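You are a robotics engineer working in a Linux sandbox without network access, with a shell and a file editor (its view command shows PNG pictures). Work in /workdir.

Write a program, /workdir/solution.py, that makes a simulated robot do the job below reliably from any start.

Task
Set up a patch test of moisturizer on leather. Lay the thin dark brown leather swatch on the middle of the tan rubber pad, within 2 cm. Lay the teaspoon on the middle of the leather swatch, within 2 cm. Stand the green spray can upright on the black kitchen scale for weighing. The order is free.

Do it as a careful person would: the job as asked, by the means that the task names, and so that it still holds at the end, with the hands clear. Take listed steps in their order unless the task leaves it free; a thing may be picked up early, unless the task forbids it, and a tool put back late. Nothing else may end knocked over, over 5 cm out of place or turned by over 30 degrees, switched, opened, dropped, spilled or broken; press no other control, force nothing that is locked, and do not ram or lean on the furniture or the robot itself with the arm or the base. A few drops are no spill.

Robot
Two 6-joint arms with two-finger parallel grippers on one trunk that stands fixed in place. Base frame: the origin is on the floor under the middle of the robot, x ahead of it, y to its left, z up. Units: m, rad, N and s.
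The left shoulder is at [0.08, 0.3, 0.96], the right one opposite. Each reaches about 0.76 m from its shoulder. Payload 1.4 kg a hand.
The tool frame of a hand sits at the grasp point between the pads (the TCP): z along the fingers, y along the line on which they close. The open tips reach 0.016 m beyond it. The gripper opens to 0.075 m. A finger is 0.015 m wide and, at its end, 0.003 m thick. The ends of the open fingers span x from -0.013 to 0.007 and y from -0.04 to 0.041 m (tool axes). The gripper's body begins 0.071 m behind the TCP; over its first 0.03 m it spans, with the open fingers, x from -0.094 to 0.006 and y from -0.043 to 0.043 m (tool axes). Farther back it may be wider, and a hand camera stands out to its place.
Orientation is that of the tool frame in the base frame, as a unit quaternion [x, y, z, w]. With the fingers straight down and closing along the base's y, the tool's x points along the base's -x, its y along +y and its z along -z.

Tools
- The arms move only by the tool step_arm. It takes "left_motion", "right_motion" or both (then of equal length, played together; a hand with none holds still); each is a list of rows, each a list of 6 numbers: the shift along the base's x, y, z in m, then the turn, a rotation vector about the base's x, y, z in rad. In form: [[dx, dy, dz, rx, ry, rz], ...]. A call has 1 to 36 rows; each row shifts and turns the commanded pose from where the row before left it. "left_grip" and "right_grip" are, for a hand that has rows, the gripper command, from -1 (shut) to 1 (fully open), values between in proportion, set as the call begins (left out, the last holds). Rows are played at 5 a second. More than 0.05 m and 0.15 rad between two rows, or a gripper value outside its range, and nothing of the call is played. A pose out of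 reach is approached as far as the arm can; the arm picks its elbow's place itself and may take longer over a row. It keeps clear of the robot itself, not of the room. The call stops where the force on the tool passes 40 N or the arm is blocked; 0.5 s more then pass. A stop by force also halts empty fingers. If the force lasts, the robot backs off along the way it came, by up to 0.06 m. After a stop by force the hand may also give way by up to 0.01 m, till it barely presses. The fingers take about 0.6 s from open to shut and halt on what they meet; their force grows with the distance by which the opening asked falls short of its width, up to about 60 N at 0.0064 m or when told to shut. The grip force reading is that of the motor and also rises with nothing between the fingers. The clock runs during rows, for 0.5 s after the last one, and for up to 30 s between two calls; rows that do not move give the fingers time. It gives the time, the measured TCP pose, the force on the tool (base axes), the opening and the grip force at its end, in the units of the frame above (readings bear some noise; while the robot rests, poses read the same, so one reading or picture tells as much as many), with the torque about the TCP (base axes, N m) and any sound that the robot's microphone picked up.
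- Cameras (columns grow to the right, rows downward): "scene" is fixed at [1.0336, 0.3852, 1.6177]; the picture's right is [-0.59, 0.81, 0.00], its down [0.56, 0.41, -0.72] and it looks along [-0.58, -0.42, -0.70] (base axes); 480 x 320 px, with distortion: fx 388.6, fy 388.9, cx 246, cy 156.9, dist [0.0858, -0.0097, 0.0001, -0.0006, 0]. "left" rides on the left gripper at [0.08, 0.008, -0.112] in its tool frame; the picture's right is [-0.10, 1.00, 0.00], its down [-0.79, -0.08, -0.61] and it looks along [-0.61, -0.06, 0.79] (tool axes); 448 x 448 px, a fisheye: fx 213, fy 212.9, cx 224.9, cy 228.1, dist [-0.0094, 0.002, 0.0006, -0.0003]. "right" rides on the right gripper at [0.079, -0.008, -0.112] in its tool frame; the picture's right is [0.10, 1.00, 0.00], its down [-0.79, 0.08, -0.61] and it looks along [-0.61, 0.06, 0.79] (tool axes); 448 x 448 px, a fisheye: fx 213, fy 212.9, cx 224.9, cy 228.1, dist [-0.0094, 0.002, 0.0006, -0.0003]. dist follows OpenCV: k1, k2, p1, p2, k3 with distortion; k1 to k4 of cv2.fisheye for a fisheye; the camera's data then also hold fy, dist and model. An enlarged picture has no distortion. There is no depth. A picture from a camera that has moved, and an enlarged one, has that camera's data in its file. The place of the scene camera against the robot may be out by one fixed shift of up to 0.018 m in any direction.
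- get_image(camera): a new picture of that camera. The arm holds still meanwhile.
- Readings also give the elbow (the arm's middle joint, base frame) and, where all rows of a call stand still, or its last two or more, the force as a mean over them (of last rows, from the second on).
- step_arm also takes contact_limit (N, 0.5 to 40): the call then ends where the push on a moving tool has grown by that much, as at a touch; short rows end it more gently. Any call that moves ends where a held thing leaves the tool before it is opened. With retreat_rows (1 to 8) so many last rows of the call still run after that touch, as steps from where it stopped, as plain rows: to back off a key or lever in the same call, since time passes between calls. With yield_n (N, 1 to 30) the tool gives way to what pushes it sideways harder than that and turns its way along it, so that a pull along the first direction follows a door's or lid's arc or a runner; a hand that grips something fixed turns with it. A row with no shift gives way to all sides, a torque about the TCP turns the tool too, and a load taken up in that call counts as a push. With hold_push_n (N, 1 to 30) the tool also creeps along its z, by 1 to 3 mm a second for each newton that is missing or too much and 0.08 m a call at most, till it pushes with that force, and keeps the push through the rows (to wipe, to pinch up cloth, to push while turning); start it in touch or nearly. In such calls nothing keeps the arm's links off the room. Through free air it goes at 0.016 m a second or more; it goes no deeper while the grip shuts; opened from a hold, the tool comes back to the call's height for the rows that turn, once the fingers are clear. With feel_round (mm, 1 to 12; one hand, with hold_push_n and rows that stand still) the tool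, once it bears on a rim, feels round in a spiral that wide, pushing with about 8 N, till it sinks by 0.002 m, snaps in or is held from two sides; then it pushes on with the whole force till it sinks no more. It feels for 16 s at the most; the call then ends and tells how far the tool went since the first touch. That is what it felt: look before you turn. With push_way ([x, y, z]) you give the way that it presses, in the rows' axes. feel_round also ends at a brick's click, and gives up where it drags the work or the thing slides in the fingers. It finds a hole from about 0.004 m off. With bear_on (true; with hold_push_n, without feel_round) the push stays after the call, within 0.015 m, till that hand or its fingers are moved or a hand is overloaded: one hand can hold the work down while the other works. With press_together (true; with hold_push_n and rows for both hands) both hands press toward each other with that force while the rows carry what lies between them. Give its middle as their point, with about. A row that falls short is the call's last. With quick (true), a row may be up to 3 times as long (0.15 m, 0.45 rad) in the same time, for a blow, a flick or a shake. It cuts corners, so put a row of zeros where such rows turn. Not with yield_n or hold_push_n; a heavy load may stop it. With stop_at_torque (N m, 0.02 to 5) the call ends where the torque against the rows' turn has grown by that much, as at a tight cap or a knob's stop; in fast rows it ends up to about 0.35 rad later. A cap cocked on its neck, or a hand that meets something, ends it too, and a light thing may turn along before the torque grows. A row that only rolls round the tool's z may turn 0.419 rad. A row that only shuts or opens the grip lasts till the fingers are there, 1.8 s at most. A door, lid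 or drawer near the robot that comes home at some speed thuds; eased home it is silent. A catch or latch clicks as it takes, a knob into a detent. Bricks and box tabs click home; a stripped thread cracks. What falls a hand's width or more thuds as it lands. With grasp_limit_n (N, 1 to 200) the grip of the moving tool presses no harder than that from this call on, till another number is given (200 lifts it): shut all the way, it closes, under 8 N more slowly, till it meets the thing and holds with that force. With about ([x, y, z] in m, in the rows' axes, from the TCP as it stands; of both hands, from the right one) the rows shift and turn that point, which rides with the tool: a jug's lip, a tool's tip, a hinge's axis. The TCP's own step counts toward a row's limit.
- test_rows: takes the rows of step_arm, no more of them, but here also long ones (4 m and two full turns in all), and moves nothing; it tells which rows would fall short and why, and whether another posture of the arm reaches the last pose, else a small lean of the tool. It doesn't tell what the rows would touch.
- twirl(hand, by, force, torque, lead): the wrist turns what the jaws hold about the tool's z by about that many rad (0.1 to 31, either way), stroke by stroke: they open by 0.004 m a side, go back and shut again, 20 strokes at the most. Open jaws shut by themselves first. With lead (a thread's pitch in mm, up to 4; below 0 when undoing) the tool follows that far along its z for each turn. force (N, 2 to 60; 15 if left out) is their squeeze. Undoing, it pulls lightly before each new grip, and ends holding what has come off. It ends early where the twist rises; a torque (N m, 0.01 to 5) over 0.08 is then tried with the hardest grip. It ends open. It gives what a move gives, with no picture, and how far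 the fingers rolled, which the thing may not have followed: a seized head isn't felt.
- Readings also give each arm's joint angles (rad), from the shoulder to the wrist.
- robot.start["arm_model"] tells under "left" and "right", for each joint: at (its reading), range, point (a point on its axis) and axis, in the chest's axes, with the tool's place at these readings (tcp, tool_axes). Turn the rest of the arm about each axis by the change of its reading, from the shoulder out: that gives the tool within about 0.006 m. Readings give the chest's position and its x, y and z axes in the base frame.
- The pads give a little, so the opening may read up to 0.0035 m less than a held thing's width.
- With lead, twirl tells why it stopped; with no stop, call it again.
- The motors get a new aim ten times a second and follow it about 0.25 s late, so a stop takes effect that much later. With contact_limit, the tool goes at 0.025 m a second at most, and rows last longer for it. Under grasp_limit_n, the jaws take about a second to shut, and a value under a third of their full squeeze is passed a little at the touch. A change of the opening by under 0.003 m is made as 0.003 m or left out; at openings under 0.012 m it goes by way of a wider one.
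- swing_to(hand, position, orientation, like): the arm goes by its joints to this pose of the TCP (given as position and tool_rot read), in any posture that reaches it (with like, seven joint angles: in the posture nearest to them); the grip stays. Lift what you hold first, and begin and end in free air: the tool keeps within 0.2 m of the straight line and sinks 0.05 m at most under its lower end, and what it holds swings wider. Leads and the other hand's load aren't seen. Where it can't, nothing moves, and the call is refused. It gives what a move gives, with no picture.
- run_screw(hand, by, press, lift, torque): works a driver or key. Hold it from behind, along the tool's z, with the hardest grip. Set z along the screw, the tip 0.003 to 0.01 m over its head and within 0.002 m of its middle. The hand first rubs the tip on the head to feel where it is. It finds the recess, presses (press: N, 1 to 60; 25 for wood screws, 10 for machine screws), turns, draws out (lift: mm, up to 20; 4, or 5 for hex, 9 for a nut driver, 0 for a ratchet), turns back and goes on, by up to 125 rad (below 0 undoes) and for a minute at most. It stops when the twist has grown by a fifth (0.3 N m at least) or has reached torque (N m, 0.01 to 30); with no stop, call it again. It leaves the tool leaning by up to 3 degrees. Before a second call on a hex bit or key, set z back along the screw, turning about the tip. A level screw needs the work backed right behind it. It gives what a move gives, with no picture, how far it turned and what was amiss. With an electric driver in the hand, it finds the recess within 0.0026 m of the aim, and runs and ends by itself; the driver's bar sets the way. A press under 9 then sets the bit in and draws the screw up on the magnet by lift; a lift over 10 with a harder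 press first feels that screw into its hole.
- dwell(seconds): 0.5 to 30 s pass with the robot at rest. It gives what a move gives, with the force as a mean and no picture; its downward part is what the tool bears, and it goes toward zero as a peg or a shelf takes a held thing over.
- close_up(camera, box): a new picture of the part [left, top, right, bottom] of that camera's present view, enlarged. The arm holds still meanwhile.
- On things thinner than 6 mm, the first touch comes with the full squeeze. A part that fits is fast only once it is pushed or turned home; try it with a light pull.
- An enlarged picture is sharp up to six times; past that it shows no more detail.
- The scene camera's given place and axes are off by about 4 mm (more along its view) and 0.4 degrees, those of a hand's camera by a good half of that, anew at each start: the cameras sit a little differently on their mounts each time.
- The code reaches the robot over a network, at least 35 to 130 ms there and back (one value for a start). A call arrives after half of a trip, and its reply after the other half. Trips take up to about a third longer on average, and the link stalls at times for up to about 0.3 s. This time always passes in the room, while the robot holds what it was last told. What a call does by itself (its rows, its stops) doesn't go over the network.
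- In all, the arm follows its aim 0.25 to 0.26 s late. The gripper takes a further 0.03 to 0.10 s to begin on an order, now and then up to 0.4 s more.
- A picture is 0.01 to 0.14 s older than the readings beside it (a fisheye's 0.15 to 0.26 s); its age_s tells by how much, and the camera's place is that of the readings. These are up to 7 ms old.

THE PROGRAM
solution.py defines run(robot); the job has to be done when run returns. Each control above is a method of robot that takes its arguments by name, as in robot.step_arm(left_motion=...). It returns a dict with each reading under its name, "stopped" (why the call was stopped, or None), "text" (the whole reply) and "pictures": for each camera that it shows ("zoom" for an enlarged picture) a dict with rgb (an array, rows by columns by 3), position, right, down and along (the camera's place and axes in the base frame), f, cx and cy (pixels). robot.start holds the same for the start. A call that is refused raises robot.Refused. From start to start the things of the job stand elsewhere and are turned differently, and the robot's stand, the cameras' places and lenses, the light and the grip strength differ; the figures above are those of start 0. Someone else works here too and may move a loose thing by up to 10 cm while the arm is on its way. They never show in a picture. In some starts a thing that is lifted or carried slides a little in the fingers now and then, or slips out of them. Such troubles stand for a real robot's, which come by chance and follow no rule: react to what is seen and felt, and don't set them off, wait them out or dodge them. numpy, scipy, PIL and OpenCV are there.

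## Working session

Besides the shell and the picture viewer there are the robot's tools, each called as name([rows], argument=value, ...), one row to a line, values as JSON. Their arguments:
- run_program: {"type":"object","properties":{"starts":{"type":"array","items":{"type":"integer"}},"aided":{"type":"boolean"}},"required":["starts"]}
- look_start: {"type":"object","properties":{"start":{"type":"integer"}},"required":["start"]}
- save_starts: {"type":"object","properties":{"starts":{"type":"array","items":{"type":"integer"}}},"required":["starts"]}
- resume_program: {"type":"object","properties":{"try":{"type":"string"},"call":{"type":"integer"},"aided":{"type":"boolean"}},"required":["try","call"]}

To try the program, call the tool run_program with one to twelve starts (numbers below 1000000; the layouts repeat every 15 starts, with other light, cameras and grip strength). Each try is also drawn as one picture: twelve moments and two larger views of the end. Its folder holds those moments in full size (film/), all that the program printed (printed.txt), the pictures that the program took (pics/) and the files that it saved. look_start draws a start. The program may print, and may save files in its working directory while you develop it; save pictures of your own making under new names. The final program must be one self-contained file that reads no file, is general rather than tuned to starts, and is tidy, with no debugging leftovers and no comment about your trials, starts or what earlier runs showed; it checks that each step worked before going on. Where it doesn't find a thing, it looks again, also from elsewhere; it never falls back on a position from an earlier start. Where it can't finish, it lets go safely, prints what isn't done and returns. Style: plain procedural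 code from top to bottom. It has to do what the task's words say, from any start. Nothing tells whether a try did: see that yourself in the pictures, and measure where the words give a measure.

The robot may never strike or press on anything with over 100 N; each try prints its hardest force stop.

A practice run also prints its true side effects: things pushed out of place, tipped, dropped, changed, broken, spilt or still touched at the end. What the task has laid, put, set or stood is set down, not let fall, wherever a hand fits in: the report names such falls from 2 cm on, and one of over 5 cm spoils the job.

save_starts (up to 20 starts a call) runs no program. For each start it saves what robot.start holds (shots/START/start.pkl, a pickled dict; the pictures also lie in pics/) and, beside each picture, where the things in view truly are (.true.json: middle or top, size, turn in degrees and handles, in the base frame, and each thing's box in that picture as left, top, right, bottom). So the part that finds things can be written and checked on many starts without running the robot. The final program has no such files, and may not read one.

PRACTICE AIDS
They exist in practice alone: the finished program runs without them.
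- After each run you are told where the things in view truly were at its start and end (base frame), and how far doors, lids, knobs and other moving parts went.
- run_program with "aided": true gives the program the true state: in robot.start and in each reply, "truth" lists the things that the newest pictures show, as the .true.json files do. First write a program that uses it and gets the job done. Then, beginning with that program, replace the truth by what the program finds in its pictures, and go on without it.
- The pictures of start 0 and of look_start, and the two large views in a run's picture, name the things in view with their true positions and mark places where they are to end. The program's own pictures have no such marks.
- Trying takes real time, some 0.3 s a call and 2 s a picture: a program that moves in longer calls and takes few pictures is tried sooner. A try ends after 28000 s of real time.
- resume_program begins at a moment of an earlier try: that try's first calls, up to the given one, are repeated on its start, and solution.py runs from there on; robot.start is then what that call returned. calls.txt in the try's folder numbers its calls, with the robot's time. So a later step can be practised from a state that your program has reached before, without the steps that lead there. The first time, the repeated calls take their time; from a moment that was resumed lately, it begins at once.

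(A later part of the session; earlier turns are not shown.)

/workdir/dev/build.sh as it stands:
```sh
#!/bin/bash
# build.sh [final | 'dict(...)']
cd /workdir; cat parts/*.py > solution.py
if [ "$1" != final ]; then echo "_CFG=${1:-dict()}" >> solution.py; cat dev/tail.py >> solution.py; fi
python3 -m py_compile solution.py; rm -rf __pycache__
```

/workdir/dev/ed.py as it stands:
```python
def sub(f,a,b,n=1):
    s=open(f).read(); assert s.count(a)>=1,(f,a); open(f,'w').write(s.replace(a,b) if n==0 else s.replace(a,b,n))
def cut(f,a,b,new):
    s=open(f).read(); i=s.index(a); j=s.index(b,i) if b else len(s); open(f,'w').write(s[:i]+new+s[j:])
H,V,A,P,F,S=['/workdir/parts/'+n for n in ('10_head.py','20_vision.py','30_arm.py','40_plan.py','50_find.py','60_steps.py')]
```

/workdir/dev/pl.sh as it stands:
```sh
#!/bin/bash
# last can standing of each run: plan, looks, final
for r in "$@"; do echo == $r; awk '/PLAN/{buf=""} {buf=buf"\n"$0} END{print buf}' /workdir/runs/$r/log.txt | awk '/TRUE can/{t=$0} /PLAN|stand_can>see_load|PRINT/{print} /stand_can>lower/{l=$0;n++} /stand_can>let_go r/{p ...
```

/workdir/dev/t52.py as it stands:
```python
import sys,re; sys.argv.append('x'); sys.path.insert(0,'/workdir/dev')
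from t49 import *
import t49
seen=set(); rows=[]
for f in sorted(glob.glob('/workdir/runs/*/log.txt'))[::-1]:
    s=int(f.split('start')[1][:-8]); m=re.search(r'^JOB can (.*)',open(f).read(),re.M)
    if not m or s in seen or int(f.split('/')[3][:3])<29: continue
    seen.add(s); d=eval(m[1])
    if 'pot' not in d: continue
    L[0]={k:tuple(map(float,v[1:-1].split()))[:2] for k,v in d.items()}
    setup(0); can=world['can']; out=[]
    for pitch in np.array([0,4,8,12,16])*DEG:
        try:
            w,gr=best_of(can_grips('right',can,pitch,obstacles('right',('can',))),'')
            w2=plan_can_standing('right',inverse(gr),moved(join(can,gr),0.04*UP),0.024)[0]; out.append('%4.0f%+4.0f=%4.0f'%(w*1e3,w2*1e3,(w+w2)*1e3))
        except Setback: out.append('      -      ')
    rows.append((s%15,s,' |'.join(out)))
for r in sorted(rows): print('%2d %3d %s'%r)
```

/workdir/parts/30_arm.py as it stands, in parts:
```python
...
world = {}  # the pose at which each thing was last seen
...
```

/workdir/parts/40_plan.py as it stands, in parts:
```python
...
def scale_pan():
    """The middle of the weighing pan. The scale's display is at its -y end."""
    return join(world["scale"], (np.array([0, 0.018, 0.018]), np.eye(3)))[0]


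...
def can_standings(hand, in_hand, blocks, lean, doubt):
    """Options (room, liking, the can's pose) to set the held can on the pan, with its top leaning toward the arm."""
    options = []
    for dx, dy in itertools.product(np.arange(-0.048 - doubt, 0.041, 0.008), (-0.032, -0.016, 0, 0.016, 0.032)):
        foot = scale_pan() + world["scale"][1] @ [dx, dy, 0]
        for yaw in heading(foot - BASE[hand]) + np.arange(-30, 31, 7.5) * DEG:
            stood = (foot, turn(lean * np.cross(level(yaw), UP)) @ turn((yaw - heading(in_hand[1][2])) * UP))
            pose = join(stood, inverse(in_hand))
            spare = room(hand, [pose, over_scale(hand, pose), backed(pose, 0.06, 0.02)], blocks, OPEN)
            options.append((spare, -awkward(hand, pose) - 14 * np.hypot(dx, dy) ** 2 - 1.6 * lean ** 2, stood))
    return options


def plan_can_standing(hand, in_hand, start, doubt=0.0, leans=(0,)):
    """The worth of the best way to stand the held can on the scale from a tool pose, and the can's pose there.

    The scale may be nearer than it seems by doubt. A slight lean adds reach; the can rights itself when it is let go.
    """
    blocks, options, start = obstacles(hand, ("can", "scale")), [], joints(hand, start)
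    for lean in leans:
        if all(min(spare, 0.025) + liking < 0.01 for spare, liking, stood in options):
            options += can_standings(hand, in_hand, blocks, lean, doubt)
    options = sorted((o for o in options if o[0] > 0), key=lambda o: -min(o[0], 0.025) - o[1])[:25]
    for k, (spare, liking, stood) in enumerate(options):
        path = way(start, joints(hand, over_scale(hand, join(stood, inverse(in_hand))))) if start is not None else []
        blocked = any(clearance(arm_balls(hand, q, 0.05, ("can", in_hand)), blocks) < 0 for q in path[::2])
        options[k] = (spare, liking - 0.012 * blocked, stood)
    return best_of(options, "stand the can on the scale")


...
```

```bash
cd /workdir && python3 - <<'E'
import sys; sys.path.insert(0,'dev')
from ed import *
sub(P,"""        foot = scale_pan() + world["scale"][1] @ [dx, dy, 0]
""","""        foot, off_middle = scale_pan() + world["scale"][1] @ [dx, dy, 0], np.hypot(abs(dx) + 0.6 * doubt, dy)
""")
sub(P,"14 * np.hypot(dx, dy) ** 2 - 1.6","14 * off_middle ** 2 - 1.6")
sub(P,"The scale may be nearer than it seems by doubt. A slight","The scale's distance may be out by doubt. A slight")
E
python3 dev/t52.py | awk '$1==7||$1==8||$1==11||$1==0||$1==9||$1==3||$1==10'; sed -n '/^def can_standings/,/^def plan_can_rest/p' parts/40_plan.py
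```

```text
 0 525   17 -16=   1 |  25 -22=   3 |  25 -31=  -6 |  25 -43= -18 |  25 -60= -35
 0 600   17  -7=  10 |  25 -14=  11 |  25 -22=   3 |  25 -34=  -9 |  25 -49= -24
 3 303   17  +9=  26 |  25  +7=  32 |  25  +4=  29 |  25  -6=  19 |  25 -18=   7
 3 513   17  -4=  13 |  25  -8=  17 |  25 -15=  10 |  25 -27=  -2 |  25 -42= -17
 3 603   17  +1=  18 |  25  -2=  23 |  25  -9=  16 |  25 -19=   6 |  25 -34=  -9
 7 307   17 -28= -11 |  25 -40= -15 |  25 -44= -19 |  25 -60= -35 |  25 -91= -66
 7 322   17 -10=   7 |  25 -18=   7 |  25 -16=   9 |  25 -38= -13 |  25 -60= -35
 7 532   17 -10=   7 |  25 -21=   4 |  25 -21=   4 |  25 -37= -12 |  25 -55= -30
 7 607   17 -39= -22 |  25 -54= -29 |  25 -66= -41 |  25 -90= -65 |      -      
 7 622   17 -57= -40 |  25 -72= -47 |  25 -88= -63 |  25-107= -82 |      -      
 7 712   17 -20=  -3 |  25 -32=  -7 |  25 -40= -15 |  25 -55= -30 |  25 -86= -61
 8 308   17 -11=   6 |  25 -20=   5 |  25 -39= -14 |  25 -56= -31 |  25 -84= -59
 8 608   17 -45= -28 |  25 -61= -36 |  25 -78= -53 |  25-107= -82 |      -      
 8 623   17 -51= -34 |  25 -67= -42 |  25 -82= -57 |  25-103= -78 |      -      
 8 638   17 -62= -45 |  25 -81= -56 |  25 -97= -72 |  25-127=-102 |      -      
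 8 653   17 -11=   6 |  25 -20=   5 |  25 -37= -12 |  25 -59= -34 |  25 -82= -57
 8 713   17 -42= -25 |  25 -59= -34 |  25 -75= -50 |  25-101= -76 |      -      
 9 309   17 +14=  31 |  25 +11=  36 |  25  +6=  31 |  25  -3=  22 |  25 -14=  11
 9 504   17 +16=  33 |  25 +13=  38 |  25 +10=  35 |  25  +3=  28 |  25 -10=  15
 9 609   17 +14=  31 |  25 +12=  37 |  25  +7=  32 |  25  -2=  23 |  25 -15=  10
 9 714   17 +15=  32 |  25 +12=  37 |  25  +8=  33 |  25  -2=  23 |  25 -11=  14
10  40   17 -11=   6 |  25 -18=   7 |  25 -28=  -3 |  25 -42= -17 |  25 -61= -36
10 205   17  +2=  19 |  25  -5=  20 |  25 -11=  14 |  25 -22=   3 |  25 -40= -15
10 550   17  -8=   9 |  25 -14=  11 |  25 -23=   2 |  25 -37= -12 |  25 -54= -29
11  26   17 -17=  -0 |  25 -29=  -4 |  25 -40= -15 |  25 -64= -39 |  25 -97= -72
11  41   17 -11=   6 |  25 -22=   3 |  25 -32=  -7 |  25 -49= -24 |  25 -75= -50
def can_standings(hand, in_hand, blocks, lean, doubt):
    """Options (room, liking, the can's pose) to set the held can on the pan, with its top leaning toward the arm."""
    options = []
    for dx, dy in itertools.product(np.arange(-0.048 - doubt, 0.041, 0.008), (-0.032, -0.016, 0, 0.016, 0.032)):
        foot, off_middle = scale_pan() + world["scale"][1] @ [dx, dy, 0], np.hypot(abs(dx) + 0.6 * doubt, dy)
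        for yaw in heading(foot - BASE[hand]) + np.arange(-30, 31, 7.5) * DEG:
            stood = (foot, turn(lean * np.cross(level(yaw), UP)) @ turn((yaw - heading(in_hand[1][2])) * UP))
            pose = join(stood, inverse(in_hand))
            spare = room(hand, [pose, over_scale(hand, pose), backed(pose, 0.06, 0.02)], blocks, OPEN)
            options.append((spare, -awkward(hand, pose) - 14 * off_middle ** 2 - 1.6 * lean ** 2, stood))
    return options


def plan_can_standing(hand, in_hand, start, doubt=0.0, leans=(0,)):
    """The worth of the best way to stand the held can on the scale from a tool pose, and the can's pose there.

    The scale's distance may be out by doubt. A slight lean adds reach; the can rights itself when it is let go.
    """
    blocks, options, start = obstacles(hand, ("can", "scale")), [], joints(hand, start)
    for lean in leans:
        if all(min(spare, 0.025) + liking < 0.01 for spare, liking, stood in options):
            options += can_standings(hand, in_hand, blocks, lean, doubt)
    options = sorted((o for o in options if o[0] > 0), key=lambda o: -min(o[0], 0.025) - o[1])[:25]
    for k, (spare, liking, stood) in enumerate(options):
        path = way(start, joints(hand, over_scale(hand, join(stood, inverse(in_hand))))) if start is not None else []
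        blocked = any(clearance(arm_balls(hand, q, 0.05, ("can", in_hand)), blocks) < 0 for q in path[::2])
        options[k] = (spare, liking - 0.012 * blocked, stood)
    return best_of(options, "stand the can on the scale")


def plan_can_rest(hand, in_hand):
```

```bash
cd /workdir && dev/build.sh "dict(stop=('spoon',))"
```

```text
(no output)
```

run_program(starts=[532,322,26,716,525,545], aided=true)

```text
start 532: the program ran to its end; ended at 132 s after 85 calls; force stops 0; side effects: none; picture: runs/051_start532/film.png
truly, at the start (base frame, m): dry leather swatch middle [0.61, -0.27, 1.01], turned -90.0 degrees; silicone swatch pad middle [0.549, -0.07, 0.92], turned 80.0 degrees; teaspoon middle [0.561, 0.15, 0.921], turned 0.0 degrees; aloe moisturizer spray middle [0.612, -0.43, 1.009], turned 142.0 degrees; kitchen scale pan top [0.83, -0.186, 0.932], turned 0.0 degrees; cotton bud pot middle [0.61, -0.27, 0.961], turned -90.0 degrees; aloe spray collar middle [0.612, -0.43, 1.111], turned to 0.0 degrees (shut 0.0, open 35.0); aloe spray button middle [0.612, -0.43, 1.126], slid to -0.0 (shut 0.0, open 0.004); kitchen scale middle [0.83, -0.204, 0.923], turned 0.0 degrees
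truly, at the end (base frame, m): dry leather swatch middle [0.55, -0.066, 0.927], turned -81.0 degrees; silicone swatch pad middle [0.549, -0.07, 0.92], turned 80.0 degrees; teaspoon middle [0.561, 0.15, 0.921], turned 0.0 degrees; aloe moisturizer spray middle [0.807, -0.19, 1.027], turned 157.0 degrees; kitchen scale pan top [0.83, -0.186, 0.932], turned 0.0 degrees; cotton bud pot middle [0.61, -0.27, 0.962], turned -90.0 degrees
truly, parts that move: aloe spray collar turns from 0 (shut) to 35 (open) degrees: 0 at the start, 0 to 0 on the way, 0 at the end; aloe spray button slides from 0 (shut) to 4 (open) mm: -0 at the start, -0 to -0 on the way, -0 at the end; kitchen scale tare button slides from 0 (shut) to 2 (open) mm: -0 at the start, -0 to -0 on the way, -0 at the end

start 322: the program ran to its end; ended at 113 s after 80 calls; force stops 0; side effects: none; picture: runs/051_start322/film.png
truly, at the start (base frame, m): dry leather swatch middle [0.61, -0.27, 1.01], turned -90.0 degrees; silicone swatch pad middle [0.549, -0.07, 0.92], turned 80.0 degrees; teaspoon middle [0.561, 0.15, 0.921], turned 0.0 degrees; aloe moisturizer spray middle [0.612, -0.43, 1.009], turned 142.0 degrees; kitchen scale pan top [0.83, -0.186, 0.932], turned 0.0 degrees; cotton bud pot middle [0.61, -0.27, 0.961], turned -90.0 degrees; aloe spray collar middle [0.612, -0.43, 1.111], turned to 0.0 degrees (shut 0.0, open 35.0); aloe spray button middle [0.612, -0.43, 1.126], slid to -0.0 (shut 0.0, open 0.004); kitchen scale middle [0.83, -0.204, 0.923], turned 0.0 degrees
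truly, at the end (base frame, m): dry leather swatch middle [0.552, -0.067, 0.927], turned -82.0 degrees; silicone swatch pad middle [0.549, -0.07, 0.92], turned 80.0 degrees; teaspoon middle [0.561, 0.15, 0.921], turned 0.0 degrees; aloe moisturizer spray middle [0.79, -0.19, 1.027], turned 159.0 degrees; kitchen scale pan top [0.83, -0.186, 0.932], turned 0.0 degrees; cotton bud pot middle [0.61, -0.27, 0.962], turned -90.0 degrees
truly, parts that move: aloe spray collar turns from 0 (shut) to 35 (open) degrees: 0 at the start, 0 to 0 on the way, 0 at the end; aloe spray button slides from 0 (shut) to 4 (open) mm: -0 at the start, -0 to -0 on the way, -0 at the end; kitchen scale tare button slides from 0 (shut) to 2 (open) mm: -0 at the start, -0 to -0 on the way, -0 at the end

start 26: the program ran to its end; ended at 122 s after 101 calls; force stops 0; side effects: none; picture: runs/051_start26/film.png
truly, at the start (base frame, m): dry leather swatch middle [0.61, -0.17, 1.01], turned -90.0 degrees; silicone swatch pad middle [0.552, 0.13, 0.92], turned 92.0 degrees; teaspoon middle [0.526, 0.309, 0.921], turned 0.0 degrees; aloe moisturizer spray middle [0.559, -0.279, 1.009], turned 1.0 degrees; kitchen scale pan top [0.796, -0.132, 0.932], turned 0.0 degrees; cotton bud pot middle [0.61, -0.17, 0.961], turned -90.0 degrees; aloe spray collar middle [0.559, -0.279, 1.111], turned to 0.0 degrees (shut 0.0, open 35.0); aloe spray button middle [0.559, -0.279, 1.126], slid to -0.0 (shut 0.0, open 0.004); envelope middle [0.845, 0.285, 0.914], its own corners [[0.755, 0.38, 0.914], [0.837, 0.154, 0.917], [0.935, 0.19, 0.917], [0.853, 0.416, 0.914]], 100% lying open
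truly, at the end (base frame, m): dry leather swatch middle [0.555, 0.135, 0.927], turned -83.0 degrees; silicone swatch pad middle [0.552, 0.13, 0.92], turned 92.0 degrees; teaspoon middle [0.526, 0.309, 0.921], turned 0.0 degrees; aloe moisturizer spray middle [0.789, -0.15, 1.027], turned 32.0 degrees; kitchen scale pan top [0.796, -0.132, 0.932], turned 0.0 degrees; cotton bud pot middle [0.61, -0.17, 0.962], turned -90.0 degrees
truly, parts that move: aloe spray collar turns from 0 (shut) to 35 (open) degrees: 0 at the start, 0 to 0 on the way, 0 at the end; aloe spray button slides from 0 (shut) to 4 (open) mm: -0 at the start, -0 to -0 on the way, -0 at the end; kitchen scale tare button slides from 0 (shut) to 2 (open) mm: -0 at the start, -0 to -0 on the way, -0 at the end

start 716: the program ran to its end; ended at 129 s after 99 calls; force stops 0; side effects: none; picture: runs/051_start716/film.png
truly, at the start (base frame, m): dry leather swatch middle [0.61, -0.17, 1.01], turned -90.0 degrees; silicone swatch pad middle [0.552, 0.13, 0.92], turned 92.0 degrees; teaspoon middle [0.526, 0.309, 0.921], turned 0.0 degrees; aloe moisturizer spray middle [0.559, -0.279, 1.009], turned 1.0 degrees; kitchen scale pan top [0.796, -0.132, 0.932], turned 0.0 degrees; aloe spray collar middle [0.559, -0.279, 1.111], turned to 0.0 degrees (shut 0.0, open 35.0); cotton bud pot middle [0.61, -0.17, 0.961], turned -90.0 degrees; aloe spray button middle [0.559, -0.279, 1.126], slid to -0.0 (shut 0.0, open 0.004); envelope middle [0.845, 0.285, 0.914], its own corners [[0.755, 0.38, 0.914], [0.837, 0.154, 0.917], [0.935, 0.19, 0.917], [0.853, 0.416, 0.914]], 100% lying open
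truly, at the end (base frame, m): dry leather swatch middle [0.549, 0.131, 0.927], turned -68.0 degrees; silicone swatch pad middle [0.552, 0.13, 0.92], turned 92.0 degrees; teaspoon middle [0.526, 0.309, 0.921], turned 0.0 degrees; aloe moisturizer spray middle [0.801, -0.143, 1.027], turned 35.0 degrees; kitchen scale pan top [0.796, -0.132, 0.932], turned 0.0 degrees; cotton bud pot middle [0.61, -0.17, 0.962], turned -90.0 degrees
truly, parts that move: aloe spray collar turns from 0 (shut) to 35 (open) degrees: 0 at the start, 0 to 0 on the way, 0 at the end; aloe spray button slides from 0 (shut) to 4 (open) mm: -0 at the start, -0 to -0 on the way, -0 at the end; kitchen scale tare button slides from 0 (shut) to 2 (open) mm: -0 at the start, -0 to -0 on the way, -0 at the end

start 525: the program ran to its end; ended at 131 s after 113 calls; force stops 0; side effects: none; picture: runs/051_start525/film.png
truly, at the start (base frame, m): dry leather swatch middle [0.61, -0.07, 1.01], turned -90.0 degrees; silicone swatch pad middle [0.522, 0.104, 0.92], turned 172.0 degrees; teaspoon middle [0.616, 0.264, 0.921], turned 0.0 degrees; aloe moisturizer spray middle [0.666, -0.235, 1.009], turned 87.0 degrees; kitchen scale pan top [0.744, -0.032, 0.932], turned 0.0 degrees; cotton bud pot middle [0.61, -0.07, 0.961], turned -90.0 degrees; aloe spray collar middle [0.666, -0.235, 1.111], turned to 0.0 degrees (shut 0.0, open 35.0); aloe spray button middle [0.666, -0.235, 1.126], slid to -0.0 (shut 0.0, open 0.004); kitchen scale middle [0.744, -0.05, 0.923], turned 0.0 degrees
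truly, at the end (base frame, m): dry leather swatch middle [0.521, 0.104, 0.927], turned -79.0 degrees; silicone swatch pad middle [0.522, 0.104, 0.92], turned 172.0 degrees; teaspoon middle [0.616, 0.264, 0.921], turned 0.0 degrees; aloe moisturizer spray middle [0.732, -0.042, 1.027], turned 132.0 degrees; kitchen scale pan top [0.744, -0.032, 0.932], turned 0.0 degrees
truly, parts that move: aloe spray collar turns from 0 (shut) to 35 (open) degrees: 0 at the start, 0 to 0 on the way, 0 at the end; aloe spray button slides from 0 (shut) to 4 (open) mm: -0 at the start, -0 to -0 on the way, -0 at the end; kitchen scale tare button slides from 0 (shut) to 2 (open) mm: -0 at the start, -0 to -0 on the way, -0 at the end

start 545: the program ran to its end; ended at 122 s after 102 calls; force stops 0; side effects: none; picture: runs/051_start545/film.png
truly, at the start (base frame, m): dry leather swatch middle [0.46, -0.12, 1.01], turned -90.0 degrees; silicone swatch pad middle [0.384, 0.105, 0.92], turned -99.0 degrees; teaspoon middle [0.438, 0.38, 0.921], turned 0.0 degrees; aloe moisturizer spray middle [0.522, -0.343, 1.009], turned -174.0 degrees; kitchen scale pan top [0.646, -0.082, 0.932], turned 0.0 degrees; aloe spray collar middle [0.522, -0.343, 1.111], turned to 0.0 degrees (shut 0.0, open 35.0); aloe spray button middle [0.522, -0.343, 1.126], slid to -0.0 (shut 0.0, open 0.004); envelope middle [0.695, 0.335, 0.914], its own corners [[0.605, 0.43, 0.914], [0.687, 0.204, 0.917], [0.785, 0.24, 0.917], [0.703, 0.466, 0.914]], 100% lying open; cotton bud pot middle [0.46, -0.12, 0.961], turned -90.0 degrees
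truly, at the end (base frame, m): dry leather swatch middle [0.379, 0.109, 0.927], turned -107.0 degrees; silicone swatch pad middle [0.384, 0.105, 0.92], turned -99.0 degrees; teaspoon middle [0.438, 0.38, 0.921], turned 0.0 degrees; aloe moisturizer spray middle [0.655, -0.081, 1.028], turned -133.0 degrees; kitchen scale pan top [0.646, -0.082, 0.932], turned 0.0 degrees; cotton bud pot middle [0.46, -0.12, 0.962], turned -90.0 degrees
truly, parts that move: aloe spray collar turns from 0 (shut) to 35 (open) degrees: 0 at the start, 0 to 0 on the way, 0 at the end; aloe spray button slides from 0 (shut) to 4 (open) mm: -0 at the start, -0 to -0 on the way, -0 at the end; kitchen scale tare button slides from 0 (shut) to 2 (open) mm: -0 at the start, -0 to -0 on the way, -0 at the end
```

```bash
cd /workdir && dev/pl.sh 051_start532 051_start322 051_start26 051_start716 051_start525 051_start545 | grep -v "FOUND\|see_load"; for s in 26 716; do awk '/PLAN/{k=1} /let_go/{k=0} k' runs/051_start$s/log.txt | grep -v "confirm>\|survey\|find>" | awk '!/TRUE/ || $2=="can"' | sed 's/ z=[0-9.]*//; s/ t[0-9.]* / /; s/stand_can>//; s/ F=.*//' | cut -c1-110 | awk '/TRUE/{printf "%s", $0; next} {printf "\n%s", $0}' | head -32; done
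```

```text
== 051_start532
  PLAN [-24 0 0] lean 2.5 tool [784 -169 1052] pan [811 -169 932] bias [-15 22 -18] [ 2.3 -2.  -2.4] inhand [120 -0 -2]
10 c75 lower r n2 d=[-1 -0 -4] p=[783 -169 1058] F=[9.7, 2.2, 0.9] gap=0.0498/59.8 
    TRUE can [0.799, -0.191, 1.029] 157.0 5 [0.931, 1.127]
    TRUE can [0.807, -0.19, 1.027] 157.0 0 [0.932, 1.123]
== 051_start322
  PLAN [-32 -0 0] lean 4.5 tool [777 -196 1050] pan [818 -195 932] bias [-13 -10 -14] [ 2.5 -3.4 -3.3] inhand [118 1 9]
10 c70 lower r n2 d=[0 0 -4] p=[770 -199 1056] F=[10.0, 2.3, 0.6] gap=0.05/59.6 
    TRUE can [0.783, -0.189, 1.029] 159.0 4 [0.932, 1.126]
    TRUE can [0.79, -0.19, 1.027] 159.0 0 [0.932, 1.123]
== 051_start26
  PLAN [-8 -16 0] lean 2.5 tool [787 -137 1050] pan [800 -118 932] bias [10 16 -21] [-3.4 -0.7  1.9] inhand [118 -1 0]
11 c91 lower r n2 d=[0 0 -4] p=[784 -143 1054] F=[5.3, 0.0, -0.6] gap=0.0506/58.1 
    TRUE can [0.783, -0.155, 1.029] 32.0 4 [0.931, 1.127]
    TRUE can [0.789, -0.15, 1.027] 32.0 0 [0.932, 1.123]
== 051_start716
  PLAN [-8 -16 0] lean 2.5 tool [786 -166 1054] pan [800 -149 932] bias [7 -15 -18] [-3.2 -2.5 -3. ] inhand [122 -3 -2]
16 c78 lower r n2 d=[1 0 -4] p=[786 -169 1059] F=[-7.1, -0.6, 1.3] gap=0.0502/58.1 
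    TRUE can [0.786, -0.151, 1.03] 33.0 9 [0.931, 1.129]
    TRUE can [0.801, -0.143, 1.027] 35.0 0 [0.932, 1.123]
== 051_start525
  PLAN [-16 -16 0] lean 2.5 tool [750 -50 1048] pan [769 -32 932] bias [26 -7 -2] [ 0.3  0.8 -2.9] inhand [116 0 7]
10 c90 lower r n2 d=[0 0 -4] p=[756 -51 1052] F=[8.3, 2.2, 0.4] gap=0.0509/60.4 
    TRUE can [0.73, -0.047, 1.029] 132.0 3 [0.931, 1.126]
    TRUE can [0.732, -0.042, 1.027] 132.0 0 [0.932, 1.123]
== 051_start545
  PLAN [0 0 0] lean 0.0 tool [610 -66 1052] pan [610 -67 932] bias [-32 19 3] [-3.3  0.  -1.6] inhand [115 -0 32]
13 c92 lower r n2 d=[0 0 -4] p=[612 -68 1054] F=[5.8, 0.8, 2.9] gap=0.0511/59.6 
    TRUE can [0.65, -0.082, 1.028] -133.0 3 [0.931, 1.125]
    TRUE can [0.655, -0.081, 1.028] -133.0 0 [0.932, 1.123]

  PLAN [-8 -16 0] lean 2.5 tool [787 -137 1050] pan [800 -118 932] bias [10 16 -21] [-3.4 -0.7  1.9] inhand [1
c76 travel r n22 d=[199 123 20] p=[770 -143 1105]    TRUE can [0.769, -0.156, 1.079] 31.0 6 [0.98, 1.178]
  fit#55 hand see_load can=0.53 at [768 -143 1120] d=[-2 -0 15] rot=[-0.6 -0.2  0. ]
  fit#56 zoom see_load can=0.77 at [774 -137 1105] d=[4 6 0] rot=[ 0.9 -0.5  0. ]
c80 stand_can r n3 d=[0 0 0] p=[770 -142 1104]    TRUE can [0.767, -0.157, 1.077] 31.0 3 [0.979, 1.174]
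c81 lower r n2 d=[2 -0 -8] p=[771 -142 1098]    TRUE can [0.769, -0.157, 1.072] 31.0 3 [0.974, 1.169]
c82 lower r n2 d=[2 -0 -8] p=[773 -142 1087]    TRUE can [0.771, -0.157, 1.061] 31.0 3 [0.964, 1.158]
c83 lower r n2 d=[3 0 -8] p=[775 -142 1082]    TRUE can [0.772, -0.157, 1.056] 31.0 3 [0.959, 1.154]
c84 lower r n2 d=[2 -0 -8] p=[778 -142 1075]    TRUE can [0.775, -0.156, 1.049] 31.0 3 [0.952, 1.147]
c85 lower r n2 d=[2 -0 -4] p=[779 -142 1073]    TRUE can [0.776, -0.156, 1.047] 31.0 3 [0.949, 1.144]
c86 lower r n2 d=[1 -0 -4] p=[780 -142 1065]    TRUE can [0.778, -0.156, 1.039] 32.0 3 [0.942, 1.137]
c87 lower r n2 d=[1 -0 -4] p=[781 -142 1060]    TRUE can [0.778, -0.156, 1.034] 32.0 3 [0.937, 1.132]
c88 lower r n2 d=[1 -0 -4] p=[783 -142 1055]    TRUE can [0.779, -0.155, 1.029] 32.0 3 [0.931, 1.126]
c89 lower r n2 d=[1 -0 -4] p=[783 -143 1056]    TRUE can [0.78, -0.155, 1.03] 32.0 3 [0.933, 1.128]
c90 lower r n2 d=[-0 -0 -4] p=[784 -142 1054]    TRUE can [0.782, -0.155, 1.029] 32.0 4 [0.931, 1.126]
c91 lower r n2 d=[0 0 -4] p=[784 -143 1054]    TRUE can [0.783, -0.155, 1.029] 32.0 4 [0.931, 1.127]
  PLAN [-8 -16 0] lean 2.5 tool [786 -166 1054] pan [800 -149 932] bias [7 -15 -18] [-3.2 -2.5 -3. ] inhand [1
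c58 travel r n24 d=[200 123 21] p=[770 -174 1111]    TRUE can [0.767, -0.165, 1.078] 31.0 6 [0.98, 1.177]
  fit#36 hand see_load can=0.69 at [764 -172 1127] d=[-5 2 16] rot=[-0.6 -1.4  0. ]
  fit#37 zoom see_load can=0.43 at [775 -184 1110] d=[5 -9 -1] rot=[2.1 1.7 0. ]
c62 stand_can r n2 d=[0 0 0] p=[768 -172 1108]    TRUE can [0.763, -0.164, 1.074] 31.0 5 [0.976, 1.172]
c63 lower r n2 d=[2 0 -8] p=[771 -174 1102]    TRUE can [0.765, -0.164, 1.07] 31.0 5 [0.971, 1.168]
c64 lower r n2 d=[1 2 -8] p=[776 -171 1079]    TRUE can [0.769, -0.163, 1.044] 31.0 5 [0.946, 1.142]
c65 lower r n2 d=[4 0 -8] p=[776 -170 1083]    TRUE can [0.77, -0.163, 1.049] 31.0 5 [0.951, 1.148]
c66 lower r n2 d=[3 -0 -8] p=[779 -170 1077]    TRUE can [0.773, -0.163, 1.044] 31.0 5 [0.945, 1.142]
c67 lower r n2 d=[2 -0 -8] p=[782 -170 1065]    TRUE can [0.776, -0.163, 1.031] 31.0 5 [0.933, 1.129]
c68 lower r n2 d=[4 1 -8] p=[783 -169 1063]    TRUE can [0.777, -0.162, 1.03] 31.0 5 [0.931, 1.128]
c69 lower r n2 d=[3 0 -8] p=[789 -175 1059]    TRUE can [0.78, -0.157, 1.029] 32.0 5 [0.931, 1.128]
c70 lower r n2 d=[-1 4 -4] p=[787 -161 1063]    TRUE can [0.782, -0.15, 1.03] 32.0 6 [0.931, 1.128]
c71 lower r n2 d=[0 -5 -8] p=[786 -164 1061]    TRUE can [0.783, -0.151, 1.03] 32.0 7 [0.931, 1.128]
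c72 lower r n2 d=[0 -3 -4] p=[786 -167 1061]    TRUE can [0.784, -0.151, 1.03] 33.0 7 [0.931, 1.128]
c73 lower r n2 d=[0 -1 -4] p=[786 -169 1060]    TRUE can [0.785, -0.152, 1.03] 33.0 8 [0.931, 1.128]
c74 lower r n2 d=[1 -0 -4] p=[786 -169 1060]    TRUE can [0.785, -0.152, 1.03] 33.0 8 [0.931, 1.129]
c75 lower r n2 d=[1 -0 -4] p=[786 -169 1060]    TRUE can [0.786, -0.152, 1.03] 33.0 9 [0.931, 1.129]
c76 lower r n2 d=[1 0 -4] p=[786 -169 1059]    TRUE can [0.786, -0.151, 1.03] 33.0 9 [0.931, 1.129]
c77 lower r n2 d=[1 -0 -4] p=[787 -169 1059]
c78 lower r n2 d=[1 0 -4] p=[786 -169 1059]
```

```bash
cd /workdir && dev/build.sh final && cp solution.py dev/final_v4.py && awk 'length>125' solution.py; grep -c "" solution.py; grep -n "_CFG\|_log\|truth\|open(" solution.py; ls -d runs/*start8[0-9][0-9] 2>/dev/null
```

```text
1612
```

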